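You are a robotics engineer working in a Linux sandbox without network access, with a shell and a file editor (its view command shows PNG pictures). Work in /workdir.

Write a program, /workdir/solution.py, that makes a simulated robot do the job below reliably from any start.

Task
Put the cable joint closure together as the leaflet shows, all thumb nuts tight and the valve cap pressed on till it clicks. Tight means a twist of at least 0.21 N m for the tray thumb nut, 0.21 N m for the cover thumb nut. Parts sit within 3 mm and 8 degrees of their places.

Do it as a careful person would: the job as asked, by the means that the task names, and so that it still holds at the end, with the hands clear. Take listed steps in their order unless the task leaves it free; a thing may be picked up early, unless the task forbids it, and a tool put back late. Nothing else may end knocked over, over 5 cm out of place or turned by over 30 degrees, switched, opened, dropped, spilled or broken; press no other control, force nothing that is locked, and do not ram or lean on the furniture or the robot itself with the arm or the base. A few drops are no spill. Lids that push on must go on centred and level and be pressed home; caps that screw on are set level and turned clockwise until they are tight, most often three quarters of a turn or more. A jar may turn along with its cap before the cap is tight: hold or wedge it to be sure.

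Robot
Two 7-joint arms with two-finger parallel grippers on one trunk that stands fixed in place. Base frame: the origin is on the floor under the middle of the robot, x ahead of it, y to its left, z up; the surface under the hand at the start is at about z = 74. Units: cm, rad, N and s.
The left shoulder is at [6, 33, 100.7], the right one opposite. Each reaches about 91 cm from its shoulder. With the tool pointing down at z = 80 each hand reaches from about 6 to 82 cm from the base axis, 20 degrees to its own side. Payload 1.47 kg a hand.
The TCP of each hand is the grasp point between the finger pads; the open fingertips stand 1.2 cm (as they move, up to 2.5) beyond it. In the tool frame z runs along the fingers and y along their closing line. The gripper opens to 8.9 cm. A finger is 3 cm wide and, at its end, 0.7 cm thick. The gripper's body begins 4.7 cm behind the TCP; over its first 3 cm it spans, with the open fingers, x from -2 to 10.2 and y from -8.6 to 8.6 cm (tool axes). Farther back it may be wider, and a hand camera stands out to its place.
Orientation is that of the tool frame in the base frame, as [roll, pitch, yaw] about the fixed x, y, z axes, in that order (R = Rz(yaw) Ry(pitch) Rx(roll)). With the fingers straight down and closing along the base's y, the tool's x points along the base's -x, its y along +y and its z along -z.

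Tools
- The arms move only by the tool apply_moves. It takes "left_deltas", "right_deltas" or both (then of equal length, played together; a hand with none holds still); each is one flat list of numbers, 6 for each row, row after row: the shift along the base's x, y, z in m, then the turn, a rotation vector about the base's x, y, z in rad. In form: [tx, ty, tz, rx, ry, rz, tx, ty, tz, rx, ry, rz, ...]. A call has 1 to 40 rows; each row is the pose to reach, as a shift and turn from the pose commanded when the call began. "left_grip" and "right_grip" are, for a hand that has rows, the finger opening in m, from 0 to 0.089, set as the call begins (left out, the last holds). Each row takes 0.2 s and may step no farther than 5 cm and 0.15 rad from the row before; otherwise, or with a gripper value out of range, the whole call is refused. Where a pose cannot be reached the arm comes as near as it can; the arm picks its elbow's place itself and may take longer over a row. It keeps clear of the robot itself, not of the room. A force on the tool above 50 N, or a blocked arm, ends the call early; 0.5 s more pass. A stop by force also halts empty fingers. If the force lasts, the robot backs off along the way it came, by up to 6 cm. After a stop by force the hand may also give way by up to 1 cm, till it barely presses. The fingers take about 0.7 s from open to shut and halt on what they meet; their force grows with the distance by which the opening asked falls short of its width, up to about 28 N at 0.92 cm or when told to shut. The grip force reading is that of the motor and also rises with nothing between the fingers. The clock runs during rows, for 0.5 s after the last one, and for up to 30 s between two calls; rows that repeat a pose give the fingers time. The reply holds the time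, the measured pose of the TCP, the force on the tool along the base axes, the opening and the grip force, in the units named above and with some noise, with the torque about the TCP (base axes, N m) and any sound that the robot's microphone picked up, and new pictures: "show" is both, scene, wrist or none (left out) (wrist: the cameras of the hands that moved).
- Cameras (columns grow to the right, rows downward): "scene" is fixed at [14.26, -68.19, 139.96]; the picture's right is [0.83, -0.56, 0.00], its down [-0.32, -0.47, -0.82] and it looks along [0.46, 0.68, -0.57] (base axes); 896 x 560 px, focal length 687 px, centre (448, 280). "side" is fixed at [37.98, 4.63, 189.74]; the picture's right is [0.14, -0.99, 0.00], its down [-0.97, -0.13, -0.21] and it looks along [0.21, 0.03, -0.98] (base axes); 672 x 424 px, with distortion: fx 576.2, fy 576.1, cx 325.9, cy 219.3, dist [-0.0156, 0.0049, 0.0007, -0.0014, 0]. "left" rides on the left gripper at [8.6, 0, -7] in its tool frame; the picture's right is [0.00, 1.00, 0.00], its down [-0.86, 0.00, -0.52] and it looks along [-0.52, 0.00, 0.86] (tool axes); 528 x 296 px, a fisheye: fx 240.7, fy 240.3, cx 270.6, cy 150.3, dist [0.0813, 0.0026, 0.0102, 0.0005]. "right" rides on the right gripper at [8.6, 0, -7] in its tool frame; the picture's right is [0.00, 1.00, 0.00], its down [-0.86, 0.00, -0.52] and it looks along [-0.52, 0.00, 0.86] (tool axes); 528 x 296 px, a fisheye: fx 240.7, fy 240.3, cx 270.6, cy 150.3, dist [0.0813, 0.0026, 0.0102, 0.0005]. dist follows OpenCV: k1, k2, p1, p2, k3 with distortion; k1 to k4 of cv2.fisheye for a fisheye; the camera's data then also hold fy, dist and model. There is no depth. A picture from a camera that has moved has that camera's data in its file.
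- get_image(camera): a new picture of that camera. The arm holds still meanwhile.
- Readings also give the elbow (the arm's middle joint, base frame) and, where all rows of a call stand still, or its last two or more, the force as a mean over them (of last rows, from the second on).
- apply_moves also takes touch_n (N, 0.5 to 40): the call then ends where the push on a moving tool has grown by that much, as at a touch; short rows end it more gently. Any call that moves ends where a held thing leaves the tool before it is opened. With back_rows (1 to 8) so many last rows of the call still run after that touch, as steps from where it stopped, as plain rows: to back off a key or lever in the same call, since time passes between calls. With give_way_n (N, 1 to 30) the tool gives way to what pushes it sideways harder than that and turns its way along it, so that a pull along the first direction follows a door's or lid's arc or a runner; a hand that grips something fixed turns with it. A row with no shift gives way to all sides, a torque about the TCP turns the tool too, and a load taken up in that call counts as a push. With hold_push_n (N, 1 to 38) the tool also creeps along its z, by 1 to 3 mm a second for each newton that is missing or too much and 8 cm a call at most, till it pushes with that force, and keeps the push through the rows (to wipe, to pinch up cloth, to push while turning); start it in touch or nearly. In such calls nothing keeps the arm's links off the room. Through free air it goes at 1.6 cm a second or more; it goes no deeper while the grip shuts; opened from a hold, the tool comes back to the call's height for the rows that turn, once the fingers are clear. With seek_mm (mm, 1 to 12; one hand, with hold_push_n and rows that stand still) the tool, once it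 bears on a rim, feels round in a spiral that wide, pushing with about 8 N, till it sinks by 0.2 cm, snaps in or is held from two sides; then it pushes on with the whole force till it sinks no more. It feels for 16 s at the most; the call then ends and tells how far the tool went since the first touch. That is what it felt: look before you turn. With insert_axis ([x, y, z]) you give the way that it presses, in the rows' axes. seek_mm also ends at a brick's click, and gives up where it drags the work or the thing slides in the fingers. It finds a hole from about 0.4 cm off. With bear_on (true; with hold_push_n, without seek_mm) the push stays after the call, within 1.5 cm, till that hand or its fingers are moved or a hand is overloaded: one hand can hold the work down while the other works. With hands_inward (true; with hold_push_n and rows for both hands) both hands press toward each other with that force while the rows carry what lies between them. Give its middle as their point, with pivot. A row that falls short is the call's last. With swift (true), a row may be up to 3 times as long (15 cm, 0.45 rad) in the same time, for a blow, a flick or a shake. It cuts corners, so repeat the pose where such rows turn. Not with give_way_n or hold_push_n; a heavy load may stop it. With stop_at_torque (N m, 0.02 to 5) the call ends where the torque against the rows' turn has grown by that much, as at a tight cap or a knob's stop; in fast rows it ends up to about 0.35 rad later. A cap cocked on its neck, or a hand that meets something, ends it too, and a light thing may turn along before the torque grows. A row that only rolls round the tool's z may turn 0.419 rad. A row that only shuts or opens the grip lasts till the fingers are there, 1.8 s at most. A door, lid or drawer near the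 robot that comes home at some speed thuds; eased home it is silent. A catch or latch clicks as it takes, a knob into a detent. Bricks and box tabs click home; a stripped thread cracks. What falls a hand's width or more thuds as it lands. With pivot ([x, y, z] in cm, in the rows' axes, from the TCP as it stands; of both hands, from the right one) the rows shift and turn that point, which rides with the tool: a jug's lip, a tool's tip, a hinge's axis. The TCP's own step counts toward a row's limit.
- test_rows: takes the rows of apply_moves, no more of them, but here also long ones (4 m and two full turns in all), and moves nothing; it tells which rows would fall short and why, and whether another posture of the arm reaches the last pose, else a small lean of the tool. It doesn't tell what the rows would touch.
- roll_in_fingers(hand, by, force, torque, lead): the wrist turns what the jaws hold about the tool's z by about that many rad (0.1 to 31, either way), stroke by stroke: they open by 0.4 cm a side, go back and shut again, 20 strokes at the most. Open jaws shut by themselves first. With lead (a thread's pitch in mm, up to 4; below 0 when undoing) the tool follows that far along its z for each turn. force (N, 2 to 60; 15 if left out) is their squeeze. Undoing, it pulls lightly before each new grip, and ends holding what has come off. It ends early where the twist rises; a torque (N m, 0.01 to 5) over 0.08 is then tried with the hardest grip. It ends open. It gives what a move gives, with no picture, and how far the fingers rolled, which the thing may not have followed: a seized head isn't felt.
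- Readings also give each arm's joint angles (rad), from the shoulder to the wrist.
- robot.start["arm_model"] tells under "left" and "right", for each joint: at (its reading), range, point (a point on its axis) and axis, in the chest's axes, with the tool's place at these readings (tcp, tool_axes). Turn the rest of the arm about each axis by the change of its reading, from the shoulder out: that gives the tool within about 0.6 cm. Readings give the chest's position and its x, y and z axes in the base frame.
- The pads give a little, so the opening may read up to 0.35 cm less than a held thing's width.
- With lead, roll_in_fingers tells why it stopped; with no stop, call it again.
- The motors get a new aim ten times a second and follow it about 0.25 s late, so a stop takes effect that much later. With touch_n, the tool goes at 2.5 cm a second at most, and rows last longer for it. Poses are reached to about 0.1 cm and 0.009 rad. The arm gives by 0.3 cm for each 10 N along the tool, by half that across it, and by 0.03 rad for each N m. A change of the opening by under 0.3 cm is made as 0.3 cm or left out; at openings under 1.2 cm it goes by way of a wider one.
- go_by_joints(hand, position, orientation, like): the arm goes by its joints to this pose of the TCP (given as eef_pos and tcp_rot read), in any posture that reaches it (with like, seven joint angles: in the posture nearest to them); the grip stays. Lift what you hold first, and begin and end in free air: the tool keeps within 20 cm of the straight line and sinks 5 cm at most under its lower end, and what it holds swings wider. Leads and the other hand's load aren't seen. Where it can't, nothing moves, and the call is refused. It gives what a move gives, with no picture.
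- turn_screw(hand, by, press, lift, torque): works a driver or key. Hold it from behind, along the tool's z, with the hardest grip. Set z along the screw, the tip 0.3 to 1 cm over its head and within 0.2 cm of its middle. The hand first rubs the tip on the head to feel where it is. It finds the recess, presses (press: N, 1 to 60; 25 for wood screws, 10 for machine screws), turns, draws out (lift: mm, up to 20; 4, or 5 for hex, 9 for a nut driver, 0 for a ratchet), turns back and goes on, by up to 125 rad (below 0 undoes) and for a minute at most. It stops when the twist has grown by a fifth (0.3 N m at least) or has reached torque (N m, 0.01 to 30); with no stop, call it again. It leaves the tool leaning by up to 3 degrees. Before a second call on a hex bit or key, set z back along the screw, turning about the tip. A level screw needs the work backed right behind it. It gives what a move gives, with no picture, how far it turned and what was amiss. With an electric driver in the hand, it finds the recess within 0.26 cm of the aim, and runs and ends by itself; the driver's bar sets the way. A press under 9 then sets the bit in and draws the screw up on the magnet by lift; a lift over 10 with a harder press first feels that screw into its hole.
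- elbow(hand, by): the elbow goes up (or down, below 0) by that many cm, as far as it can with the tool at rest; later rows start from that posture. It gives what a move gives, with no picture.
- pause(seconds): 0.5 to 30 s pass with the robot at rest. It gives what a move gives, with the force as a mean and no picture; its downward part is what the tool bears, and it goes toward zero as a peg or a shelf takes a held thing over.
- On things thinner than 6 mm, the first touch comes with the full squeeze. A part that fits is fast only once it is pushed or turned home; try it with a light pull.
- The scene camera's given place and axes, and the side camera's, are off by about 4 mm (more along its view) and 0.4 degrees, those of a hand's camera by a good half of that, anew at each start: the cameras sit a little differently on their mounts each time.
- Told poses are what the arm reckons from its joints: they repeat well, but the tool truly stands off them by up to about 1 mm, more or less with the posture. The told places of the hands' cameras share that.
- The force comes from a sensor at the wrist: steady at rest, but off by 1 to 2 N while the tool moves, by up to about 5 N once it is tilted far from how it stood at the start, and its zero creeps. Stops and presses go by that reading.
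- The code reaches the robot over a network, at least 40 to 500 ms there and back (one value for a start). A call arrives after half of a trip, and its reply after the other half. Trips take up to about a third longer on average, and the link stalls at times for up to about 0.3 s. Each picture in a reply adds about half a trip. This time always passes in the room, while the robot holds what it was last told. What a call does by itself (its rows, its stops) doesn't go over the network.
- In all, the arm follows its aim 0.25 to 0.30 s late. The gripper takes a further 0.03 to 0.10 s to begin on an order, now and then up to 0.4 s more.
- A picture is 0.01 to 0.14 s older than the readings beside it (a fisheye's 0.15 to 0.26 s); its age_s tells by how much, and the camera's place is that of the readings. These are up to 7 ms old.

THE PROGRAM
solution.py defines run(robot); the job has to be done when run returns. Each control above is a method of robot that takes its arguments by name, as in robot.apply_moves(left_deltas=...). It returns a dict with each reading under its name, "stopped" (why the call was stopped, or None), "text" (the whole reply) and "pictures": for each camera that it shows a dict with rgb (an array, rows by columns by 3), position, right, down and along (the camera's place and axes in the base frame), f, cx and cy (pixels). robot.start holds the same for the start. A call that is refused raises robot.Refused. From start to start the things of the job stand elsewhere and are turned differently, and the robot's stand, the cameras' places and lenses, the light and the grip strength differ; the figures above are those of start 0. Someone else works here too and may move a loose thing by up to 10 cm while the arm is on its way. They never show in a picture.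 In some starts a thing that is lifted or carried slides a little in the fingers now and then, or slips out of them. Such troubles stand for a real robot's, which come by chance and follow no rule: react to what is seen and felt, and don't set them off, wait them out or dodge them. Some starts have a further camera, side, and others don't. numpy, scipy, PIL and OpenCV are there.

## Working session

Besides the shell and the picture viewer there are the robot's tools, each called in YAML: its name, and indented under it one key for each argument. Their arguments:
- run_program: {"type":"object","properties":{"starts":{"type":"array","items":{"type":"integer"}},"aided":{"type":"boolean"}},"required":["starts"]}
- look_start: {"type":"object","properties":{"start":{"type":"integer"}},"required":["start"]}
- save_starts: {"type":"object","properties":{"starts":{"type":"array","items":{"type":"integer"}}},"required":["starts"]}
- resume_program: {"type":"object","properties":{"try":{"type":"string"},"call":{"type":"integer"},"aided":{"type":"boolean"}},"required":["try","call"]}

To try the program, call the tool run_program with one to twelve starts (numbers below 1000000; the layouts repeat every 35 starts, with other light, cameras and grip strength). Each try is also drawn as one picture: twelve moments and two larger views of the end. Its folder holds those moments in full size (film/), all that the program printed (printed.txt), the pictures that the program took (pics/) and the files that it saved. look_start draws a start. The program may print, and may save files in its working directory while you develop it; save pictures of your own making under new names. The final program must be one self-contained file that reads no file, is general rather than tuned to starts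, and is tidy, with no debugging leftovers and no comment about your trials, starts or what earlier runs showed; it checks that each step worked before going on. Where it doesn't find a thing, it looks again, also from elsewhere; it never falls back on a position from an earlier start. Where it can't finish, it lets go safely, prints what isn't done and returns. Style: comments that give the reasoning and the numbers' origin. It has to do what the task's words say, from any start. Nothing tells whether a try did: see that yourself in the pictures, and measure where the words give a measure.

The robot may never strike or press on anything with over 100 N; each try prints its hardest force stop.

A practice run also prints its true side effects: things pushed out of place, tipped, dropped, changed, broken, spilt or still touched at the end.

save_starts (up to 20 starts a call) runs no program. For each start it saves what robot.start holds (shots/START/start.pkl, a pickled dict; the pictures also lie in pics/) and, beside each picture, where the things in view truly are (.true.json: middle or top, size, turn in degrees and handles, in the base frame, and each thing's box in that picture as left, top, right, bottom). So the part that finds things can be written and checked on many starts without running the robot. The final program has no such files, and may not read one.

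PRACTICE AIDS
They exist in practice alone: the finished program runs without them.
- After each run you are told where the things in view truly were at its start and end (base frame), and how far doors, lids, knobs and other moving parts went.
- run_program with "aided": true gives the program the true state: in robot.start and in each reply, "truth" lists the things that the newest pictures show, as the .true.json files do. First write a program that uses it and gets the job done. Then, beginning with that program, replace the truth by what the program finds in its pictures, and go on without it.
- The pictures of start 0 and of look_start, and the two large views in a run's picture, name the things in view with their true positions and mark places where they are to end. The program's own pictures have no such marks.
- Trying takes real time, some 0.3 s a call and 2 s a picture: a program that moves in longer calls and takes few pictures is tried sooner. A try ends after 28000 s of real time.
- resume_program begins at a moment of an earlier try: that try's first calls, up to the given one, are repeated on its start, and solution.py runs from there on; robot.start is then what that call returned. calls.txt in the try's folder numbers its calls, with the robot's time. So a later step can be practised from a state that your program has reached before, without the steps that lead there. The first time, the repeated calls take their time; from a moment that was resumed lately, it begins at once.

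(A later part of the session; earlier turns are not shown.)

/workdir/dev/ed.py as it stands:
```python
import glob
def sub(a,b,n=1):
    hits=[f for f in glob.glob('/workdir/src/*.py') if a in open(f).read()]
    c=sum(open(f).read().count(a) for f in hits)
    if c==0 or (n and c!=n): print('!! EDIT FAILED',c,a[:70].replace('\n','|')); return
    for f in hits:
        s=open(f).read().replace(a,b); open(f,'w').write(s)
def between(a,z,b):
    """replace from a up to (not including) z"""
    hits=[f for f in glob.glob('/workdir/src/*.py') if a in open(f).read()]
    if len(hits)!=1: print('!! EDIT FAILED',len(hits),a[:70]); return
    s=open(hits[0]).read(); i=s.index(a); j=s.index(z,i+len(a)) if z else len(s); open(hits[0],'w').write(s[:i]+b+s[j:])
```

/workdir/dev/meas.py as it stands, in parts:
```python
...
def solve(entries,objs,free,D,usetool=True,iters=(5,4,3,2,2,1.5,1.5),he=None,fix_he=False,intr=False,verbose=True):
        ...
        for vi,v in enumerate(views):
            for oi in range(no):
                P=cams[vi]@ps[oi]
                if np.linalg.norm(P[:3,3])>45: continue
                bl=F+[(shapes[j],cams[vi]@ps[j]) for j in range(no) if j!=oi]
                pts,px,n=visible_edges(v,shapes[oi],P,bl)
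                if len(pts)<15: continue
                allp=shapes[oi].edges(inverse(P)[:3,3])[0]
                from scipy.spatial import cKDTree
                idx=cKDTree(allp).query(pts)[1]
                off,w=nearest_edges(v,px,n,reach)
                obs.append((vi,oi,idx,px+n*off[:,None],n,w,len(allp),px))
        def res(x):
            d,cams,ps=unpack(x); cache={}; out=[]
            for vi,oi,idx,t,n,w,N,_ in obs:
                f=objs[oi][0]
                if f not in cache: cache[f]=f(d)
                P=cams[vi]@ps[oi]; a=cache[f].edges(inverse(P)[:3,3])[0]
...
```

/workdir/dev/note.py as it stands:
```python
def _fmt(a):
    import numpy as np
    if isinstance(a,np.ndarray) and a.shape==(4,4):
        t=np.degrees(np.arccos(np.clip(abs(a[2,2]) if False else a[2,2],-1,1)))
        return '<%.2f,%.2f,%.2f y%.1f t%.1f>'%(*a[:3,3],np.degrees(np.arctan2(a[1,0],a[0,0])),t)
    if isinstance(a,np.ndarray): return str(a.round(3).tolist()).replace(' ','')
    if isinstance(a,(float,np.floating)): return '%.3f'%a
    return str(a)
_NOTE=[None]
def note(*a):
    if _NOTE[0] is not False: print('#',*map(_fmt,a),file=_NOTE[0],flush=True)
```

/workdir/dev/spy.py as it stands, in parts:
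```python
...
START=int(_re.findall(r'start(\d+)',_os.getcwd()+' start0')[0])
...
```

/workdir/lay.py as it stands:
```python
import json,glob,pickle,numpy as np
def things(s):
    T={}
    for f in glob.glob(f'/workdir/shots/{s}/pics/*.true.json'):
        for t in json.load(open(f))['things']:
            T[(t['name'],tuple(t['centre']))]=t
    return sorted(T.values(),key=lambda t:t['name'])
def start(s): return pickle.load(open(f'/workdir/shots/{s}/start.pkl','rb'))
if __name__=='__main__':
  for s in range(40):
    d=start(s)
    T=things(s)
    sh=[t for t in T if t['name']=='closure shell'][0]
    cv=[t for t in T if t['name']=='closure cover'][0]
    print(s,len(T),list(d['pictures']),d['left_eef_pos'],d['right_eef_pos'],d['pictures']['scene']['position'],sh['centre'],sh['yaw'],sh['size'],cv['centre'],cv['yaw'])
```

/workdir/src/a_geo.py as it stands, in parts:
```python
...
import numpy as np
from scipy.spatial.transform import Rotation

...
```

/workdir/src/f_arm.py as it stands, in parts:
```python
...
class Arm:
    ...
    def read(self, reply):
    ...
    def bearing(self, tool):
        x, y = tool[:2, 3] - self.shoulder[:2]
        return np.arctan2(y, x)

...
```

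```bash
            deltas = [np.r_[(row[:3, 3] - self.aim[:3, 3]) / 100, turn_between(self.aim, row)]
                      for row in some]
            options[self.hand + "_deltas"] = np.concatenate(deltas).tolist()
            reply = self.read(self.robot.apply_moves(**options))
            miss, twist = self.pose[:3, 3] - some[-1][:3, 3], turn_between(some[-1], self.pose)
            if reply["stopped"] or "hold_push_n" in options:
                self.aim = self.pose
                if "left the tool" in (reply["stopped"] or ""):
                    raise Slipped("it slipped out of the fingers")
                break
            # A miss of under 1.5 mm is mostly the arm's own play; a larger one is in the count.
            trust = 0.3 if np.linalg.norm(miss) < 0.15 and np.linalg.norm(twist) < 0.015 else 1.0
            self.aim = nudged(some[-1], trust * miss, trust * twist)
            if np.linalg.norm(miss) > 1.5 or np.linalg.norm(twist) > 0.15:
                raise Setback("the %s arm fell short" % self.hand)
        return reply

    def move(self, *waypoints, step=4.5, **options):
        """Go through the waypoints in rows just inside the limits of 5 cm and 0.15 rad."""
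        return self.play(self.path(waypoints, step, 0.3 if "swift" in options else 0.14), **options)

    def feel(self, goal, force=4.0, step=0.45):
        """Move gently toward a pose; returns how far short of it the tool met something."""
        stopped = self.move(goal, step=step, touch_n=force)["stopped"]
        return np.linalg.norm(self.pose[:3, 3] - goal[:3, 3]) if stopped else 0.0

    def grip(self, opening):
        return self.move(self.aim, opening=opening)

    def look(self, *waypoints, **options):
        """Move, then take a picture.  Two still rows cover the picture's age and the arm's lag."""
        reply = self.move(*waypoints, waypoints[-1], waypoints[-1], show="wrist", **options)
        if reply["stopped"]:
            raise Setback("the %s hand met something" % self.hand)
        return self.view(reply)

    def screw(self, angle, step, sink=0.0, **options):
        """Turn clockwise about the tool's own axis; the first, still row lets the fingers finish."""
        shares = np.linspace(0, 1, int(np.ceil(abs(angle) / step)) + 1)
        return self.play([self.aim @ flat(z=t * sink, yaw=t * angle) for t in shares], **options)

    def unfold(self, tool):
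        """Go by joints to a pose in free air, in the plain posture with the elbow up."""
        wound = wrap(lean_and_yaw(tool)[1] - self.bearing(tool))
        like = np.array([self.side * self.bearing(tool), 0, 0, 1.6, 0, 1.5, self.side * wound])
        self.read(self.robot.go_by_joints(
            hand=self.hand, position=tool[:3, 3].tolist(), like=like.tolist(),
            orientation=Rotation.from_matrix(tool[:3, :3]).as_euler("xyz").tolist()))
        self.aim = self.pose


E
cat > src/g_plan.py <<'E'
# ------------------------------------------------------------------------------------------------
# Choosing grasps
# ------------------------------------------------------------------------------------------------

CRUISE = TABLE + 15.0   # TCP height at which any held part clears the studs, and a nut the valve
TIP_MARGIN = 0.12       # fingertips stay this far above the bench
ROOMY, SNUG = 0.7, 0.3  # air between each finger and the part, before and after holding it


@dataclass
class Plan:
    """How one arm takes a part, and where to."""
    arm: Arm
    grasp: np.ndarray       # the tool's pose in the part's frame
    width: float
    air: float = ROOMY
    goal: np.ndarray = None     # the part's pose at the end
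    fits: bool = False          # whether that is its seat, or only a better place to take it from


def hand_points(opening):
    """Points all over the hand and its camera's bracket, in the tool's frame."""
    points = []
    for low, high in [*gripper_shape(opening).boxes, np.array([(2, -3, -13), (11.5, 3, -5.2)])]:
        counts = np.ceil((high - low) / (0.6 if (high - low).max() < 4 else 1.3)).astype(int) + 1
        block = grid(*map(np.linspace, low, high, counts))
        points.append(block[((block == low) | (block == high)).any(1)])
    return np.vstack(points)


def crowding(tool, opening, blockers):
    """A cost for how close the hand comes to other things, there and on the last 2 cm in."""
    points = hand_points(opening)
    if carry(tool, points[points[:, 2] < -4.6])[:, 2].min() < TABLE + 0.5:
        return np.inf
    room = clearance(carry(tool, np.vstack([points, points - (0, 0, 2)])), blockers)
    return max(0, 1.2 - room) ** 2 + (8 - 20 * room) * (room < 0)


def grasps(kind, pose):
    """Ways to hold a part that lies so: (grasp, width, cost, whether it can be fitted like that)."""
    if kind.is_round:
        grips = [(yaw, kind.grips[0][1]) for yaw in np.arange(12) * np.pi / 12]
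    else:
        grips = kind.grips
    # A tray that lies far off can be taken by its near end.
    offsets = (0, -2.5, 2.5, -5, 5) if 6 < kind.shape.high[0] < 8 else (0,)
    for (yaw, width), flip, offset, lean in itertools.product(
            grips, (0, np.pi), offsets, np.arange(-12, 12) * np.pi / 12):
        grasp = flat(offset, 0, kind.tip + kind.bite, yaw + flip) @ frame(turn=(0, lean, 0)) @ DOWN
        tool = pose @ grasp
        if tilt(tool) < np.pi - MAX_LEAN:
            continue
        # A leaning finger reaches lowest with one corner, so that corner is brought to the part.
        tool = tool @ frame((tool[2, 0], 0, kind.bite - finger_length(width)))
        corners = grid(both(1.5), both(width / 2 + 1), [finger_length(width)])
        tool = raised(tool, max(0, TABLE + TIP_MARGIN - carry(tool, corners)[:, 2].min()))
        fits = width == kind.grips[0][1] and abs(lean) < (0.01 if kind.twist else 0.3)
        grasp = inverse(pose) @ tool
        if fits:
            grasp = raised(grasp, max(0, kind.tip - carry(grasp, corners)[:, 2].min()))
        yield grasp, width, 0.02 * offset ** 2 + 0.5 * (width != kind.grips[0][1]), fits


def likenesses(kind, pose):
    """All poses in which the part sits the same as in this one."""
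    count = 12 if kind.is_round else 2
    return [pose @ flat(yaw=2 * np.pi * step / count) for step in range(count)]


def cheapest(options, pose, blockers):
    """Cost and plan of the best of the (cost so far, plan) options, once crowding is counted."""
    best, taking = (np.inf, None), {}
    for cost, plan in sorted(options, key=lambda option: option[0]):
        if cost >= best[0]:
            break
        if id(plan.grasp) not in taking:
            taking[id(plan.grasp)] = min(
                (crowding(pose @ plan.grasp, plan.width + 2 * air, blockers) + 0.7 * (air == SNUG), air)
                for air in (ROOMY, SNUG))
        extra, plan.air = taking[id(plan.grasp)]
        if cost + extra < best[0]:
            cost += extra + crowding(plan.goal @ plan.grasp, plan.width + 2 * SNUG, blockers)
            best = min(best, (cost, plan), key=lambda option: option[0])
    return best


def fitting_options(arms, kind, pose, seat):
    """Ways to take a part from where it lies straight to its seat."""
    for grasp, width, cost, fits in grasps(kind, pose):
        for arm in arms if fits else ():
            taking = cost + arm.strain(pose @ grasp)
            for goal in likenesses(kind, seat) if np.isfinite(taking) else ():
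                start, end = (wrap(lean_and_yaw(tool)[1] - arm.bearing(tool))
                              for tool in (pose @ grasp, goal @ grasp))
                # A nut needs room for a long first stroke, to catch the thread.
                if not kind.twist or end > 1.0:
                    yield (taking + arm.strain(goal @ grasp) + 0.05 * abs(end - start),
                           Plan(arm, grasp, width, goal=goal, fits=True))


def stood_at(spot, yaw, way_up, kind, grasp, width):
    """A held part's pose when it, or else a fingertip, comes down on the bench; and its drop."""
    pose = flat(*spot, 0, yaw) @ way_up
    corners = carry(pose @ grasp, grid(both(1.5), [0], [finger_length(width)]))
    bottom = underside(kind.shape, pose)
    drop = max(0, bottom - corners[:, 2].min() + TIP_MARGIN / 2)
    return raised(pose, TABLE - bottom + drop), drop


def staging_options(arms, kind, pose, seat, spot):
    """Ways to stand a part on a free spot from which it can be fitted.

    One that is upside down takes two such moves: the first lays it on its side.
    """
    yaws = np.arange(12) * np.pi / 6
    onward = [min([10] + [cost for cost, _ in fitting_options(arms, kind, flat(*spot, TABLE, yaw), seat)])
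              for yaw in yaws[:1 if kind.is_round else 6]]
    for grasp, width, cost, _ in grasps(kind, pose):
        for arm, quarters in itertools.product(arms, (0, -1, 1) if tilt(pose) > 2 else (0,)):
            taking = cost + arm.strain(pose @ grasp) + 3 * abs(quarters)
            way_up = frame(turn=grasp[:3, 1] * quarters * np.pi / 2)
            for index, yaw in enumerate(yaws if np.isfinite(taking) else ()):
                goal, drop = stood_at(spot, yaw, way_up, kind, grasp, width)
                yield (taking + arm.strain(goal @ grasp) + 3 * drop + onward[index % len(onward)],
                       Plan(arm, grasp, width, goal=goal))


E
sed -i 's/^from dataclasses/import itertools\nfrom dataclasses/' src/a_geo.py
cat > src/h_job.py <<'E'
# ------------------------------------------------------------------------------------------------
# The bench: what lies where, and getting about over it
# ------------------------------------------------------------------------------------------------

AREA = ((26, -72), (100, 64))   # the part of the bench that the two arms cover
# Large and vivid things come first: once found, they rule out false finds in and on them.
WANTED = {SHELL: 1, COVER: 1, BLUE_TRAY: 1, ORANGE_TRAY: 2, GREEN_TRAY: 1, LID: 1, LINK: 1,
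          LEAFLET: 1, CARTRIDGE: 1, RED_SEAL: 2, COVER_NUT: 5, CAP: 1, GREY_SEAL: 2}


class Bench:
    """Keeps track of the things, and moves the hands between them."""

    def __init__(self, robot):
        self.robot = robot
        self.arms = [Arm(robot, "left"), Arm(robot, "right")]
        self.things = []
        self.clutter = np.zeros((0, 3))     # points of the bench where nothing may be stood

    def all(self, kind):
        return [thing for thing in self.things if thing.kind is kind]

    @property
    def shell(self):
        return self.all(SHELL)[0]

    def park(self, arm):
        rest = flat(38, 50 * arm.side, TABLE + 24) @ DOWN
        if gap(arm.aim, rest) > 2:
            self.travel(arm, rest, look=False)

    def route(self, arm, goal):
        """Waypoints up, across and down; across bends toward the shoulder to miss the leaflet."""
        ends = [arm.within_reach(raised(tool, max(0, CRUISE - tool[2, 3]))) for tool in (arm.aim, goal)]
        hand = hand_points(8.9)[::3]
        for back in (0, 8, 16):
            bends = [nudged(end, (-back, 0, 0)) for end in ends if back and end[0, 3] > 60]
            waypoints = [ends[0], *bends, ends[1], goal]
            rooms = [clearance(carry(row, hand), solids(self.all(LEAFLET)))
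                     for row in arm.path(waypoints, 4, 0.3)]
            if min(rooms) >= min(1.5, rooms[0], rooms[-1]):
                break
        return waypoints

    def travel(self, arm, goal, look=True, **options):
        """Take a hand to a pose in free air and, unless told not to, look from there."""
        goal = arm.within_reach(goal)
        go = arm.look if look else arm.move
        try:
            return go(*self.route(arm, goal), step=6, swift=True, **options)
        except Slipped:
            raise
        except Setback:
            # The elbow has wandered into a posture from which the arm cannot get there.
            arm.unfold(arm.within_reach(raised(goal, max(0, CRUISE + 5 - goal[2, 3]))))
            return go(goal, **options)

    def call(self, arm):
        """Clear the way for one arm."""
        for other in self.arms:
            if other is not arm:
                self.park(other)
        return arm

    def look_down(self, arm, x, y, height):
        """A view from this place; leaning the tool by 0.45 rad points the camera nearly down."""
        tool = DOWN @ frame(turn=(0, 0.45, 0))
        tool[:3, 3] = (x, y, TABLE + height) - carry(tool, arm.camera.mount[:3, 3])
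        return self.travel(self.call(arm), tool, opening=8.9)

    def sweep(self, second=False):
        """Views of the whole bench; a second sweep is lower and looks from between the first's."""
        places = [(50, 41), (78, 41), (78, 13), (50, 13)]
        if second:
            places = [(42, 52), (64, 52), (82, 30), (64, 27), (74, 3), (56, 3), (38, 3), (40, 27)]
        return [self.look_down(arm, x, y * arm.side, 27 if second else 36)
                for arm in self.arms for x, y in places]

    def calibrate(self, views):
        """Calibrate each camera on the shell, and settle which end of the shell is which."""
        shell, close = self.shell, []
        for arm in self.arms[::-1]:
            tool = flat(*shell.pose[:2, 3], CRUISE + 3, arm.bearing(shell.pose)) @ DOWN
            while arm.slack(tool) < 1:
                tool = tool @ flat(x=-0.5)
            # Views that differ only by a turn of the wrist show where the tool's true axis is.
            close += [self.travel(self.call(arm), tool @ flat(yaw=yaw)) for yaw in (-2.1, 0, 2.1)]
        for _ in range(2):
            for arm in self.arms:
                own = [view for view in views + close if view.camera is arm.camera]
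                shell.pose = calibrate(arm.camera, SHELL.shape, shell.pose,
                                       best_views(own, SHELL.shape, shell.pose, 6), [])
                note("calib", arm.hand, shell.pose, arm.camera.mount[:3, 3], arm.camera.centre, arm.camera.focal)
            note("ends", [round(float(edge_match(SHELL.shape, p, close, [])), 3) for p in likenesses(SHELL, shell.pose)])
            shell.pose = max(likenesses(SHELL, shell.pose),
                             key=lambda pose: edge_match(SHELL.shape, pose, close, []))
        return close

    def gather(self, views, kinds):
        """Add those things of these kinds that are still missing; returns whether all are there."""
        for kind in kinds:
            missing = WANTED[kind] - len(self.all(kind))
            if missing:
                note("search", kind.name)
                poses = search_bench(kind, views, solids(self.things), AREA, missing)
                self.things += [Thing(kind, pose) for pose in poses]
        return all(len(self.all(kind)) == WANTED[kind] for kind in kinds)

    def survey(self):
        """Find every part, looking a second time from elsewhere if one does not show."""
        views = [arm.view(self.robot.start) for arm in self.arms] + self.sweep()
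        if not self.gather(views, [SHELL]):
            views = self.sweep(second=True)
            if not self.gather(views, [SHELL]):
                raise Setback("the shell is nowhere to be seen")
        views += self.calibrate(views)
        if not self.gather(views, WANTED):
            self.gather(self.sweep(second=True), WANTED)
        for dull, vivid in DULLER.items():
            tones = {thing: vividness(vivid.shape, thing.pose, views, solids(self.things, thing))
                     for thing in self.all(vivid)}
            note("tones", np.array(list(tones.values())))
            # Brass and brown come out at 0.2 to 0.45, yellow and orange at 0.65 or more.
            if tones and min(tones.values()) < 0.62:
                min(tones, key=tones.get).kind = dull
        points = grid(*(np.arange(low - 4, high, 1.5) for low, high in zip(*AREA)), [TABLE])
        self.clutter = points[(colour_share(points, "mat", views, []) < 0.15) & (self.room(points) > 1.5)]

    def room(self, points, *but):
        """How far each point is from the nearest known thing."""
        return np.min([shape.box_distance(carry(inverse(pose), points))
                       for shape, pose in solids(self.things, *but)], axis=0)

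    def free_spot(self, thing, seat, arm=None):
        """A place on the bare mat with room for the hand, in easy reach of the arms concerned."""
        points = grid(np.arange(30, 72, 1.5), np.arange(-50, 50, 1.5), [TABLE + 0.5])
        room = np.minimum(self.room(points, thing), cKDTree(self.clutter).query(points)[0] + 1)
        room -= np.hypot(*thing.kind.shape.high[:2])
        cost = np.maximum(0, 6 - room) ** 2 + 0.02 * np.linalg.norm(points - thing.pose[:3, 3], axis=1)
        for user in (arm or self.nearest_arm(thing.pose), self.nearest_arm(seat)):
            away = np.linalg.norm(points[:, :2] - user.shoulder[:2], axis=1)
            cost += 0.1 * np.maximum(0, abs(away - 51) - 11) ** 2
        return points[cost.argmin(), :2]

    def nearest_arm(self, pose):
        return min(self.arms, key=lambda arm: np.linalg.norm(arm.shoulder - pose[:3, 3]))

    def place_shell(self, pose):
        self.shell.pose = pose
        for thing in self.things:
            if thing.seat is not None:
                thing.pose = pose @ thing.seat

    def track(self, thing, views, freedom=ON_BENCH):
        """Bring a thing's pose up to date; returns whether it is still about where it was."""
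        score, pose = follow(thing.kind.shape, thing.pose, views, solids(self.things, thing), freedom)
        note("track", thing.kind.name, score, pose, pose[:3, 3] - thing.pose[:3, 3])
        if score > SEEN:
            thing.pose = pose
        return score > SEEN

    def find_again(self, thing):
        """Look for a thing that was moved or has fallen: first around its last place, then all over."""
        x, y = np.clip(thing.pose[:2, 3], (40, -55), (80, 55))
        arm = self.nearest_arm(thing.pose)
        nearby = np.clip(thing.pose[:2, 3] + [(-17, -17), (17, 17)], *AREA)
        for area in (nearby, AREA):
            if area is nearby:
                views = [self.look_down(arm, x + dx, y + dy, 25) for dx, dy in ((3, -8), (-7, 0), (3, 8))]
            else:
                views = self.sweep(second=True)
            blockers = solids(self.things, thing)
            pose = search_fallen(thing.kind, views, blockers, area)
            if pose is not None:
                note("found again", thing.kind.name, pose)
                thing.pose = pose
                return
        raise Setback("the %s is nowhere to be seen" % thing.kind.name)


# ------------------------------------------------------------------------------------------------
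# Fitting one part
# ------------------------------------------------------------------------------------------------

PITCH = 0.1         # the studs are M6
TWIST_AIM = 1.4     # nuts are tightened to this many times what is asked, for the reading's error


class Step:
    """Takes one part to its seat, and deals with what goes wrong on the way."""

    def __init__(self, bench, kind, seat):
        self.bench, self.kind, self.seat = bench, kind, seat
        self.thing = self.plan = None
        self.holding = self.lost = False
        self.failed = []    # tool poses at which taking the part did not work

    @property
    def arm(self):
        return self.plan.arm

    @property
    def target(self):
        return self.bench.shell.pose @ self.seat

    def run(self):
        loose = [thing for thing in self.bench.all(self.kind) if thing.seat is None]
        if not loose:
            raise Setback("no %s is to be seen" % self.kind.name)
        self.thing = min(loose, key=lambda thing: self.plan_for(thing)[0])
        for _ in range(10):
            try:
                if self.attempt():
                    self.thing.seat, self.thing.pose = self.seat, self.target
                    return
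            except (Setback, self.bench.robot.Refused) as trouble:
                print("%s: %s" % (self.kind.name, trouble))
                note("SETBACK", self.kind.name, trouble)
                if isinstance(trouble, Slipped):
                    self.holding, self.lost = False, True
                    self.thing.pose = self.arm.pose @ inverse(self.plan.grasp)
        raise Setback("the %s would not go to its place" % self.kind.name)

    def attempt(self):
        """One pick and one place; returns whether the part is now fitted."""
        if self.holding:
            self.put_aside()
        if self.lost:
            self.bench.find_again(self.thing)
            self.lost = False
        self.take()
        if not self.plan.fits:
            self.put_down()
            return False
        self.insert()
        if self.kind.twist:
            self.tighten()
        self.check_seated(self.release())
        return True

    def plan_for(self, thing):
        """Cost and plan of the best next move with a thing."""
        bench = self.bench

        def best(options):
            options = [(cost + 3 * sum(gap(tool, thing.pose @ plan.grasp) < 1.5 and np.linalg.norm(
                turn_between(tool, thing.pose @ plan.grasp)) < 0.4 for tool in self.failed), plan)
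                for cost, plan in options]
            return cheapest(options, thing.pose, solids(bench.things, thing))

        direct = best(fitting_options(bench.arms, self.kind, thing.pose, self.target))
        if direct[0] < 5:
            return direct
        spot = bench.free_spot(thing, self.target)
        cost, plan = best(staging_options(bench.arms, self.kind, thing.pose, self.target, spot))
        return min(direct, (cost + 2, plan), key=lambda option: option[0])

    def approach(self):
        """Come up to the part, measuring it from 10 cm and again from just above it."""
        cost, self.plan = self.plan_for(self.thing)
        if self.plan is None:
            self.lost = True
            raise Setback("no hand can get at it")
        thing, plan = self.thing, self.plan
        note("PLAN", self.kind.name, cost, plan.arm.hand, plan.fits, plan.air, thing.pose, thing.pose @ plan.grasp, plan.goal @ plan.grasp)
        far = self.bench.travel(self.bench.call(self.arm), thing.pose @ plan.grasp @ flat(z=-10),
                                opening=plan.width + 2 * plan.air)
        self.lost = not self.bench.track(thing, [far])
        if not self.lost:
            near = self.arm.look(thing.pose @ plan.grasp @ flat(z=-3.2), step=2.5)
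            self.lost = not self.bench.track(thing, [near])
        if self.lost:
            raise Setback("it is not where it was")
        self.bench.track(thing, [far, near], NEAR_BENCH)

    def take(self):
        self.approach()
        arm, tool, width = self.arm, self.thing.pose @ self.plan.grasp, self.plan.width
        self.failed.append(tool)
        if arm.move(tool @ flat(z=-2.7), tool, step=0.5, touch_n=4)["stopped"]:
            if np.linalg.norm(arm.pose[:3, 3] - tool[:3, 3]) > 0.25:
                arm.move(tool @ flat(z=-8))
                raise Setback("the fingers met something on the way in")
        arm.grip(0)
        note("gripped", arm.opening - width, arm.pose[:3, 3] - tool[:3, 3])
        # The pads give by up to 0.35 cm.
        if not -0.4 < arm.opening - width < 0.3:
            arm.grip(width + 2 * self.plan.air)
            arm.move(tool @ flat(z=-8))
            raise Setback("the fingers did not close on it")
        self.failed.pop()
        self.holding = True
        # Closing centres the part between the fingers; along the other two axes it stays put.
        self.plan.grasp = self.plan.grasp @ frame(carry(inverse(tool), arm.pose[:3, 3]) * (1, 0, 1))
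        arm.move(arm.aim @ flat(z=-4), step=2)

    def carry_over(self, tool):
        """Carry the part to above a tool pose and look; returns the view and whether it has slid."""
        view = self.bench.travel(self.arm, raised(tool, max(3, CRUISE - tool[2, 3])))
        if self.arm.opening < self.plan.width - 0.6:
            raise Slipped("it slipped out of the fingers")
        shape, held = self.kind.shape, self.arm.pose @ inverse(self.plan.grasp)
        seen = refine(shape, held, [view], [], np.array([0.2, 0.03, 0.2, 0.005, 0.1, 0.005]),
                      (12, 8, 5, 3, 2), self.arm.pose[:3, :3])
        slide = np.linalg.norm(carry(seen, shape.points) - carry(held, shape.points), axis=1).mean()
        note("inhand", self.kind.name, slide, (seen - held)[:3, 3] @ self.arm.pose[:3, :3], turn_between(held, seen) @ self.arm.pose[:3, :3], edge_match(shape, held, [view], []), edge_match(shape, seen, [view], []))
        self.thing.pose = held
        return view

    def put_aside(self):
        """Stand the held part on a free spot, to take it afresh."""
        spot = self.bench.free_spot(self.thing, self.target, self.arm)
        goals = [stood_at(spot, yaw, self.plan.goal - frame(self.plan.goal[:3, 3]) + np.eye(4), self.kind,
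                          self.plan.grasp, self.plan.width)[0] for yaw in np.arange(12) * np.pi / 6]
        blockers = solids(self.bench.things, self.thing)
        self.plan.goal = min(goals, key=lambda goal: self.arm.strain(goal @ self.plan.grasp) + crowding(
            goal @ self.plan.grasp, self.plan.width + 2 * SNUG, blockers))
        self.put_down()

    def put_down(self):
        self.carry_over(self.plan.goal @ self.plan.grasp)
        tool = self.plan.goal @ self.plan.grasp
        self.arm.move(raised(tool, 2.5), step=2.5)
        if self.arm.feel(raised(tool, -0.3), force=3) > 1.0:
            self.bench.clutter = np.vstack([self.bench.clutter, self.plan.goal[:3, 3]])
            raise Setback("something lies where it was to be stood")
        self.thing.pose = raised(self.plan.goal, TABLE - underside(self.kind.shape, self.plan.goal))
        self.release()

    def release(self):
        """Open a little, draw the fingers out and look back at the part."""
        self.arm.grip(self.plan.width + 2 * SNUG)
        self.holding = False
        return self.arm.look(self.arm.within_reach(self.arm.aim @ flat(z=-7)), step=2.5)

    def aim(self, view):
        """The tool's pose with the part in its seat, from a view of the work from above that."""
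        bench, cover = self.bench, self.bench.all(COVER)[0]
        relative = inverse(bench.shell.pose) @ self.plan.goal
        base = bench.shell if cover.seat is None else cover
        if self.kind is not COVER and not bench.track(base, [view], NEAR_BENCH):
            raise Setback("the shell is not where it was")
        bench.place_shell(base.pose if base is bench.shell else base.pose @ inverse(cover.seat))
        self.plan.goal = goal = bench.shell.pose @ relative
        if self.kind is COVER_NUT:
            # The cover has a millimetre of play on the studs, so the stud itself is the mark.
            goal = refine(STUD, goal, [view], solids([self.thing]), np.array([0.1, 0.1, 0, 0, 0, 0]), (3, 2, 1.5))
            note("stud", goal[:3, 3] - self.plan.goal[:3, 3], edge_match(STUD, goal, [view], solids([self.thing])))
        return goal @ self.plan.grasp

    def insert(self):
        arm, kind = self.arm, self.kind
        for _ in range(3):
            tool = self.aim(self.carry_over(self.plan.goal @ self.plan.grasp))
            arm.move(raised(tool, kind.lead + 0.8), step=2.5)
            arm.feel(raised(tool, -0.3))
            note("touch", kind.name, arm.pose[:3, 3] - tool[:3, 3])
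            if arm.pose[2, 3] - tool[2, 3] > kind.lead - 0.2:
                arm.move(arm.aim, hold_push_n=min(kind.push, 10), seek_mm=3, insert_axis=[0, 0, -1])
                note("seek", kind.name, arm.pose[:3, 3] - tool[:3, 3])
            if arm.pose[2, 3] - tool[2, 3] > kind.lead - 0.2:
                continue
            if kind.twist:
                return
            arm.move(*[arm.aim] * 6, hold_push_n=kind.push, insert_axis=[0, 0, -1])
            note("pressed", kind.name, arm.pose[:3, 3] - tool[:3, 3], arm.force)
            if arm.pose[2, 3] - tool[2, 3] < 0.25:
                return
        raise Setback("it did not go in")

    def tighten(self):
        """Run the nut down in long strokes with a light grip, then twist it tight with a hard one."""
        arm, width, aim = self.arm, self.plan.width, TWIST_AIM * self.kind.twist
        arm.screw(arm.wound + WRIST_RANGE, 0.3, hold_push_n=4)
        for _ in range(14):
            arm.screw(arm.wound - WRIST_RANGE, 0.41, opening=width + 1.0)
            stroke = arm.wound + WRIST_RANGE
            if arm.screw(stroke, 0.41, PITCH * stroke / (2 * np.pi), opening=width - 0.45,
                         stop_at_torque=0.1)["stopped"]:
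                break
        for _ in range(4):
            arm.screw(min(arm.wound, -0.01), 0.41, opening=width + 1.0)
            zero = arm.torque[2]
            stopped = arm.screw(2.0, 0.06, opening=0, stop_at_torque=aim)["stopped"]
            note("twist", arm.torque[2] - zero)
            if stopped:
                return
        raise Setback("it turns without getting tight")

    def check_seated(self, view):
        self.thing.pose = self.plan.goal
        base = self.bench.shell if self.bench.all(COVER)[0].seat is None else self.bench.all(COVER)[0]
        if self.kind is not COVER:
            self.aim(view)
        self.thing.pose = self.plan.goal
        score, pose = best_fit(self.kind.shape, [self.plan.goal], [view], solids(self.bench.things, self.thing),
                               np.array([0.05, 0.05, 0.5, 0.01, 0.01, 0.02]))
        note("seated", self.kind.name, score, carry(inverse(self.bench.shell.pose), pose[:3, 3]) - self.seat[:3, 3])


def run(robot):
    bench = Bench(robot)
    todo = list(STEPS)
    try:
        bench.survey()
        while todo:
            Step(bench, *todo[0]).run()
            todo.pop(0)
    except (Setback, robot.Refused) as trouble:
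        print("Stopped: %s.  Not fitted: %s." % (trouble, ", ".join(kind.name for kind, _ in todo)))
    for arm in bench.arms:
        bench.park(arm)
E
python3 - <<'E'
exec(open('/workdir/dev/ed.py').read())
sub('SHELL = Kind(','STUD = stud_shape()\nSHELL = Kind(')
E
cat > dev/spy.py <<'E'
import pickle as _pk, os as _os, time as _tm, re as _re
class Spy:
    def __init__(s,r):
        s._r=r; s.start=r.start; s.Refused=r.Refused; s.npic=0; s.state={}; s.n=0; s.f=open('trace.txt','w'); s.t0=_tm.time(); _NOTE[0]=s.f
        s._keep(r.start)
    def _keep(s,o):
        s.state={**s.state,**{k:v for k,v in o.items() if k!='pictures'}}
        for c,p in o.get('pictures',{}).items():
            b=_BENCH[0]; extra={}
            if b: extra=dict(cams={a.hand:dict(vars(a.camera)) for a in b.arms},things=[(t.kind.name,t.pose,t.seat) for t in b.things],clutter=b.clutter.astype('f2'))
            e=dict(cam=c,pic=p,state=s.state,call=s.n,**extra); print('    pic',s.npic,c,file=s.f); s.npic+=1
            with open('log.pks','ab') as f: _pk.dump(e,f)
    def __getattr__(s,name):
        def call(**k):
            hs=[h for h in('left','right') if h+'_deltas' in k or k.get('hand')==h]
            kk={a:(f'{len(b)//6}x'+str([round(v*m,2) for v,m in zip(b[-6:],(100,100,100,1,1,1))]).replace(' ','') if a.endswith('deltas') else (round(b,4) if isinstance(b,float) else np.round(b,2).tolist() if isinstance(b,list) else b)) for a,b in k.items() if a not in('show','insert_axis')}
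            try: o=getattr(s._r,name)(**k)
            except s.Refused as e:
                print('REFUSED',name,kk,e,file=s.f,flush=True); raise
            s.n+=1
            line=f'{s.n} t={o.get("time_s")} '+(name+' ' if name!='apply_moves' else '')+' '.join(f'{a}={b}' for a,b in kk.items()).replace('_deltas','')
            for h in hs:
                if h+'_eef_pos' in o: line+=f" -> p={o[h+'_eef_pos']} F={o[h+'_contact_force']} Tz={o[h+'_wrist_torque'][2]} w={o[h+'_width']} g={o[h+'_finger_force']} q={[round(v,1) for v in o[h+'_joint angles']]}".replace(', ',',')
            ex=[l for l in o['text'].split('\n') if not l.startswith(('left_','right_','chest','time_s','taken')) and 'joints allow' not in l]
            print(line,*(['!!',_re.sub('; the commanded pose.*?(got|one)','',' / '.join(ex)).replace('the force on the tool changed by as much as was asked','touch')] if ex else []),file=s.f)
            s._keep(o); s.f.flush(); return o
        return call
_BENCH=[None]
_binit=Bench.__init__
def _bi(self,robot): _binit(self,robot); _BENCH[0]=self
Bench.__init__=_bi
_run=run
START=int(_re.findall(r'start(\d+)',_os.getcwd()+' start0')[0])
def run(robot):
    robot=Spy(robot); _run(robot); note('END',robot.state['time_s'],_tm.time()-robot.t0)
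E
cat > build.py <<'E'
import glob,sys,re
src=''.join(open(f).read() for f in sorted(glob.glob('/workdir/src/*.py')))
if sys.argv[1:]==['final']:
    src=''.join(l for l in src.splitlines(True) if not l.lstrip().startswith('note('))
else:
    src+='\n'+''.join(open('/workdir/dev/'+f).read()+'\n' for f in ['note.py','spy.py']+sys.argv[1:])
compile(src,'solution.py','exec')
open('/workdir/solution.py','w').write(src)
E
cat > /tmp/c.py <<'E'
exec(open('/workdir/dev/lib.py').read())
import lay
class R: start=lay.start(0)
KN={'closure shell':SHELL,'closure cover':COVER,'blanking seal':RED_SEAL,'cable seal':GREY_SEAL,'desiccant cartridge':CARTRIDGE,'earth link':LINK,'splice tray':BLUE_TRAY,'tray lid':LID,'tray thumb nut':TRAY_NUT,'cover thumb nut':COVER_NUT}
print(R.start['arm_model']['left']['axis'],R.start['arm_model']['right']['axis'])
for s in range(35):
    b=Bench(R); t0=time.time()
    b.things=[Thing(KN[t['name']],flat(*t['centre'][:2],74+KN[t['name']].stand,np.radians(t['yaw']))) for t in lay.things(s) if t['name'] in KN]
    trays=b.all(BLUE_TRAY)
    for t,k in zip(trays,(BLUE_TRAY,ORANGE_TRAY,GREEN_TRAY,BROWN_TRAY)): t.kind=k
    out=[]; sl=min(max(a.slack(b.shell.pose@seat@flat(z=k.tip+2.5+k.lead+.8)@DOWN) for a in b.arms) for k,seat in STEPS)
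    for k,seat in STEPS:
        st=Step(b,k,seat); loose=[t for t in b.all(k) if t.seat is None]
        if not loose: continue
        (c,p),t=min(((st.plan_for(t),t) for t in loose),key=lambda x:x[0][0])
        if p is None: out.append(k.name+':NONE')
        elif not p.fits or c>3.3: out.append('%s:%.1f%s%d'%(k.name[:7],c,'' if p.fits else 'S',round(180-np.degrees(tilt(t.pose@p.grasp)))) )
        t.seat=seat; t.pose=st.target
    print(s,'%.0fs slack %.1f'%(time.time()-t0,sl),*out)
E
python3 /tmp/c.py
```

```text
[[0.0, 0.0, -1.0], [-0.8093, 0.5874, 0.0], [0.2691, 0.3708, -0.8889], [-0.2066, 0.9237, 0.3227], [-0.9307, -0.2873, 0.2265], [-0.2951, 0.9555, -0.0004], [0.001, 0.0008, 1.0]] [[0.0, 0.0, 1.0], [-0.7264, 0.6873, 0.0], [-0.184, -0.1945, 0.9635], [-0.6193, 0.7842, 0.04], [0.7794, 0.6201, -0.09], [-0.6226, 0.7826, 0.0003], [0.0002, 0.0006, -1.0]]Traceback (most recent call last):
  File "/tmp/c.py", line 15, in <module>
    (c,p),t=min(((st.plan_for(t),t) for t in loose),key=lambda x:x[0][0])
            ~~~^^^^^^^^^^^^^^^^^^^^^^^^^^^^^^^^^^^^^^^^^^^^^^^^^^^^^^^^^^
  File "/tmp/c.py", line 15, in <genexpr>
    (c,p),t=min(((st.plan_for(t),t) for t in loose),key=lambda x:x[0][0])
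                  ~~~~~~~~~~~^^^
  File "/workdir/src/h_job.py", line 254, in plan_for
    spot = bench.free_spot(thing, self.target)
  File "/workdir/src/h_job.py", line 137, in free_spot
    room = np.minimum(self.room(points, thing), cKDTree(self.clutter).query(points)[0] + 1)
                                                ^^^^^^^
NameError: name 'cKDTree' is not defined
```

```bash
cd /workdir && python3 - <<'E'
exec(open('/workdir/dev/ed.py').read())
sub('from scipy.spatial.transform','from scipy.spatial import cKDTree\nfrom scipy.spatial.transform')
sub('[self.side * self.bearing(tool), 0, 0,','[-self.side * self.bearing(tool), 0, 0,')
E
sed -i '/arm_model/d' /tmp/c.py; timeout 550 python3 /tmp/c.py
```

```text
0 2s slack 5.1 tray th:3.7S15 cover t:3.2S15
1 3s slack 8.1
2 3s slack 8.0
3 3s slack 7.2 blankin:4.9S30
4 3s slack 7.2 brown t:3.40 tray th:3.5S15 cover t:3.2S15
5 2s slack 7.6 cartrid:4.3S30 tray th:4.2S30
6 3s slack 7.2
7 3s slack 8.7 cover t:2.2S0
8 3s slack 6.2 cover t:4.3S30
9 3s slack 5.5
10 3s slack 6.1
11 2s slack 1.4 cover t:4.4S30
12 2s slack 8.1 blankin:4.8S30
13 2s slack 9.3 tray th:3.2S15
14 2s slack 4.8 blankin:4.8S30 cartrid:5.8S45
15 3s slack 4.4 cover t:3.2S15
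16 3s slack 7.0
17 2s slack 6.7
18 2s slack 2.2
19 3s slack 6.6
20 3s slack 18.3
21 3s slack 1.4 earth l:3.7S15
22 3s slack 3.9 cover t:3.1S15
23 3s slack 10.2
24 3s slack 8.1 earth l:4.1S15
25 3s slack 6.1 earth l:4.9S30
26 2s slack 3.6 cable s:4.8S30 tray th:3.3S15 cover t:2.5S0
27 3s slack 5.7 cover t:2.6S0
28 3s slack 7.2
29 3s slack 6.9 cover t:3.4S15
30 3s slack 9.3
31 3s slack 5.5
32 3s slack 9.3
33 3s slack 7.1
34 3s slack 5.7 blankin:4.2S30
```

```bash
cd /workdir && cat > dev/x.py <<'E'
_S=list(STEPS)
STEPS[:]=[_S[i] for i in {0:(0,1,2,3,4,5),1:(6,7,8,9,10,11),2:(12,13,17),14:(4,5,0,3,6)}[START]]
E
python3 build.py x.py
```

```text
(no output)
```

run_program:
  starts: [0,1,2,14]

```text
start 0: the program ran to its end; ended at 356 s after 144 calls; force stops 0; side effects: none; picture: runs/008_start0/film.png
truly, at the start (base frame, cm): closure shell middle [58.8, 13.0, 77.7], turned -89.0 degrees; cable seal middle [39.9, 24.2, 75.7], turned 11.0 degrees; blanking seal middle [73.6, -10.0, 75.7], turned 50.0 degrees; blanking seal middle [72.3, 18.6, 75.7], turned 164.0 degrees; cable seal middle [70.8, 9.1, 75.7], turned -159.0 degrees; desiccant cartridge middle [39.1, 1.0, 76.3], turned -39.0 degrees; earth link middle [75.1, -40.1, 76.0], turned -135.0 degrees; splice tray middle [56.0, -19.4, 74.5], turned -7.0 degrees; splice tray middle [72.6, -18.8, 74.5], turned -4.0 degrees; splice tray middle [62.3, -35.9, 74.5], turned -178.0 degrees; splice tray middle [58.5, -10.5, 74.5], turned 1.0 degrees; tray lid middle [83.2, -27.8, 75.2], turned 6.0 degrees; closure cover middle [56.2, 45.1, 76.1], turned -6.0 degrees; tray thumb nut middle [84.2, 36.2, 74.8], turned 105.0 degrees; cover thumb nut middle [46.6, 12.6, 74.8], turned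 -43.0 degrees; cover thumb nut middle [79.6, 42.0, 74.8], turned -49.0 degrees
truly, at the end (base frame, cm): closure shell middle [58.8, 13.0, 77.7], turned -89.0 degrees; cable seal middle [56.2, 25.9, 78.1], turned 91.0 degrees; blanking seal middle [56.8, -0.1, 78.1], turned 91.0 degrees; blanking seal middle [60.9, 26.0, 78.1], turned 91.0 degrees; cable seal middle [61.4, 0.0, 78.1], turned -89.0 degrees; desiccant cartridge middle [58.7, 22.7, 77.1], turned -38.0 degrees; earth link middle [59.0, 3.2, 76.8], turned -89.0 degrees; splice tray middle [56.0, -19.4, 74.5], turned -7.0 degrees; splice tray middle [72.6, -18.8, 74.5], turned -4.0 degrees; splice tray middle [62.3, -35.9, 74.5], turned -178.0 degrees; splice tray middle [58.5, -10.5, 74.5], turned 1.0 degrees; tray lid middle [83.2, -27.8, 75.2], turned 6.0 degrees; closure cover middle [56.2, 45.1, 76.1], turned -6.0 degrees; tray thumb nut middle [84.2, 36.2, 74.8], turned 105.0 degrees; cover thumb nut middle [46.6, 12.6, 74.8], turned -43.0 degrees; cover thumb nut middle [79.6, 42.0, 74.8], turned -49.0 degrees
cable seal: the left arm fell short
cable seal: it is not where it was
cable seal: it is not where it was
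cable seal: it is not where it was
cable seal: the left arm fell short
cable seal: it is not where it was
blanking seal: the right arm fell short
blanking seal: it is not where it was

start 1: the program ran to its end; ended at 397 s after 149 calls; force stops 0; side effects: none; picture: runs/008_start1/film.png
truly, at the start (base frame, cm): closure shell middle [56.0, -4.0, 77.7], turned -90.0 degrees; cable seal middle [70.5, -15.1, 75.7], turned -48.0 degrees; blanking seal middle [72.1, 0.0, 75.7], turned -81.0 degrees; blanking seal middle [66.1, -24.2, 75.7], turned 46.0 degrees; cable seal middle [44.5, 4.0, 75.7], turned -171.0 degrees; desiccant cartridge middle [49.6, -49.2, 76.3], turned -20.0 degrees; earth link middle [67.2, -1.4, 76.0], turned -162.0 degrees; splice tray middle [37.8, -37.2, 74.5], turned 4.0 degrees; splice tray middle [67.0, -32.2, 74.5], turned 8.0 degrees; splice tray middle [69.9, -52.3, 74.5], turned 172.0 degrees; splice tray middle [39.2, -17.8, 74.5], turned 171.0 degrees; tray lid middle [74.5, -41.5, 75.2], turned -2.0 degrees; closure cover middle [58.6, 33.7, 76.1], turned 11.0 degrees; tray thumb nut middle [69.8, 14.0, 74.8], turned -11.0 degrees; cover thumb nut middle [44.3, 12.7, 74.8], turned 141.0 degrees; cover thumb nut middle [35.5, 7.4, 74.8], turned -21.0 degrees
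truly, at the end (base frame, cm): closure shell middle [56.1, -4.1, 77.7], turned -90.0 degrees; cable seal middle [70.5, -15.1, 75.7], turned -48.0 degrees; blanking seal middle [72.1, 0.0, 75.7], turned -81.0 degrees; blanking seal middle [66.1, -24.2, 75.7], turned 46.0 degrees; cable seal middle [44.5, 4.0, 75.7], turned -171.0 degrees; desiccant cartridge middle [49.6, -49.2, 76.3], turned -20.0 degrees; earth link middle [67.2, -1.4, 76.0], turned -162.0 degrees; splice tray middle [56.2, -4.1, 75.7], turned 90.0 degrees; splice tray middle [56.2, -4.1, 76.7], turned 90.0 degrees; splice tray middle [56.1, -4.1, 77.7], turned -90.0 degrees; splice tray middle [56.1, -4.1, 78.7], turned -90.0 degrees; tray lid middle [56.2, -4.1, 79.4], turned 90.0 degrees; closure cover middle [58.6, 33.7, 76.1], turned 11.0 degrees; tray thumb nut middle [56.1, -4.1, 80.4], turned -71.0 degrees; cover thumb nut middle [44.3, 12.7, 74.8], turned 141.0 degrees; cover thumb nut middle [35.5, 7.4, 74.8], turned -21.0 degrees
tray lid: it did not go in

start 2: the program ran to its end; ended at 241 s after 72 calls; force stops 0; side effects: none; picture: runs/008_start2/film.png
truly, at the start (base frame, cm): closure shell middle [55.9, -4.4, 77.7], turned -90.0 degrees; cable seal middle [57.8, 18.3, 75.7], turned -178.0 degrees; blanking seal middle [70.0, 9.0, 75.7], turned 157.0 degrees; blanking seal middle [64.9, 13.0, 75.7], turned -105.0 degrees; cable seal middle [33.3, 5.3, 75.7], turned 145.0 degrees; desiccant cartridge middle [62.4, -27.4, 76.3], turned -69.0 degrees; earth link middle [68.4, -18.6, 76.0], turned 153.0 degrees; splice tray middle [53.5, -37.7, 74.5], turned 25.0 degrees; splice tray middle [70.5, -34.0, 74.5], turned -2.0 degrees; splice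 tray middle [39.3, -48.1, 74.5], turned -109.0 degrees; splice tray middle [49.4, -25.6, 74.5], turned 13.0 degrees; tray lid middle [79.5, -43.1, 75.2], turned -8.0 degrees; closure cover middle [64.0, 30.8, 76.1], turned -6.0 degrees; tray thumb nut middle [72.5, -9.0, 74.8], turned -163.0 degrees; cover thumb nut middle [40.1, -5.9, 74.8], turned 162.0 degrees; cover thumb nut middle [67.9, 2.4, 74.8], turned 78.0 degrees
truly, at the end (base frame, cm): closure shell middle [55.8, -4.3, 77.7], turned -90.0 degrees; cable seal middle [57.8, 18.3, 75.7], turned -178.0 degrees; blanking seal middle [70.0, 9.0, 75.7], turned 157.0 degrees; blanking seal middle [64.9, 13.0, 75.7], turned -105.0 degrees; cable seal middle [33.3, 5.3, 75.7], turned 145.0 degrees; desiccant cartridge middle [62.4, -27.4, 76.3], turned -69.0 degrees; earth link middle [68.4, -18.6, 76.0], turned 153.0 degrees; splice tray middle [53.5, -37.7, 74.5], turned 25.0 degrees; splice tray middle [70.5, -34.0, 74.5], turned -2.0 degrees; splice tray middle [39.3, -48.1, 74.5], turned -109.0 degrees; splice tray middle [49.4, -25.6, 74.5], turned 13.0 degrees; tray lid middle [79.5, -43.1, 75.2], turned -8.0 degrees; closure cover middle [55.8, -4.3, 81.9], turned -89.0 degrees; tray thumb nut middle [72.5, -9.0, 74.8], turned -163.0 degrees; cover thumb nut middle [40.1, -5.9, 74.8], turned 162.0 degrees; cover thumb nut middle [49.2, 4.7, 81.3], turned 56.0 degrees
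cover thumb nut: the fingers met something on the way in

start 14: the program ran to its end; ended at 227 s after 96 calls; force stops 0; side effects: none; picture: runs/008_start14/film.png
truly, at the start (base frame, cm): closure shell middle [61.0, 1.0, 77.7], turned -90.0 degrees; cable seal middle [76.5, 15.8, 75.7], turned 175.0 degrees; blanking seal middle [74.6, 3.2, 75.7], turned -35.0 degrees; blanking seal middle [87.0, -28.3, 75.7], turned -160.0 degrees; cable seal middle [60.6, 17.8, 75.7], turned 20.0 degrees; desiccant cartridge middle [92.3, -32.8, 76.3], turned 134.0 degrees; earth link middle [44.3, -3.8, 76.0], turned 1.0 degrees; splice tray middle [57.5, -30.1, 74.5], turned -6.0 degrees; splice tray middle [75.2, -28.1, 74.5], turned 17.0 degrees; splice tray middle [56.3, -42.9, 74.5], turned -97.0 degrees; splice tray middle [59.1, -21.2, 74.5], turned -4.0 degrees; tray lid middle [79.3, -38.3, 75.2], turned 5.0 degrees; closure cover middle [60.1, 36.1, 76.1], turned -6.0 degrees; tray thumb nut middle [49.2, 10.5, 74.8], turned 15.0 degrees; cover thumb nut middle [48.0, 17.6, 74.8], turned 15.0 degrees; cover thumb nut middle [46.9, 3.6, 74.8], turned 163.0 degrees
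truly, at the end (base frame, cm): closure shell middle [61.0, 1.0, 77.7], turned -90.0 degrees; cable seal middle [76.5, 15.8, 75.7], turned 175.0 degrees; blanking seal middle [63.3, 14.1, 78.1], turned -90.0 degrees; blanking seal middle [58.7, -12.0, 78.1], turned -90.0 degrees; cable seal middle [60.6, 17.8, 75.7], turned 20.0 degrees; desiccant cartridge middle [61.1, 10.8, 77.1], turned -166.0 degrees; earth link middle [61.1, -8.8, 76.8], turned -90.0 degrees; splice tray middle [61.1, 0.9, 75.7], turned 90.0 degrees; splice tray middle [75.2, -28.1, 74.5], turned 17.0 degrees; splice tray middle [56.3, -42.9, 74.5], turned -97.0 degrees; splice tray middle [59.1, -21.2, 74.5], turned -4.0 degrees; tray lid middle [79.3, -38.3, 75.2], turned 5.0 degrees; closure cover middle [60.1, 36.1, 76.1], turned -6.0 degrees; tray thumb nut middle [49.2, 10.5, 74.8], turned 15.0 degrees; cover thumb nut middle [48.0, 17.6, 74.8], turned 15.0 degrees; cover thumb nut middle [46.9, 3.6, 74.8], turned 163.0 degrees
```

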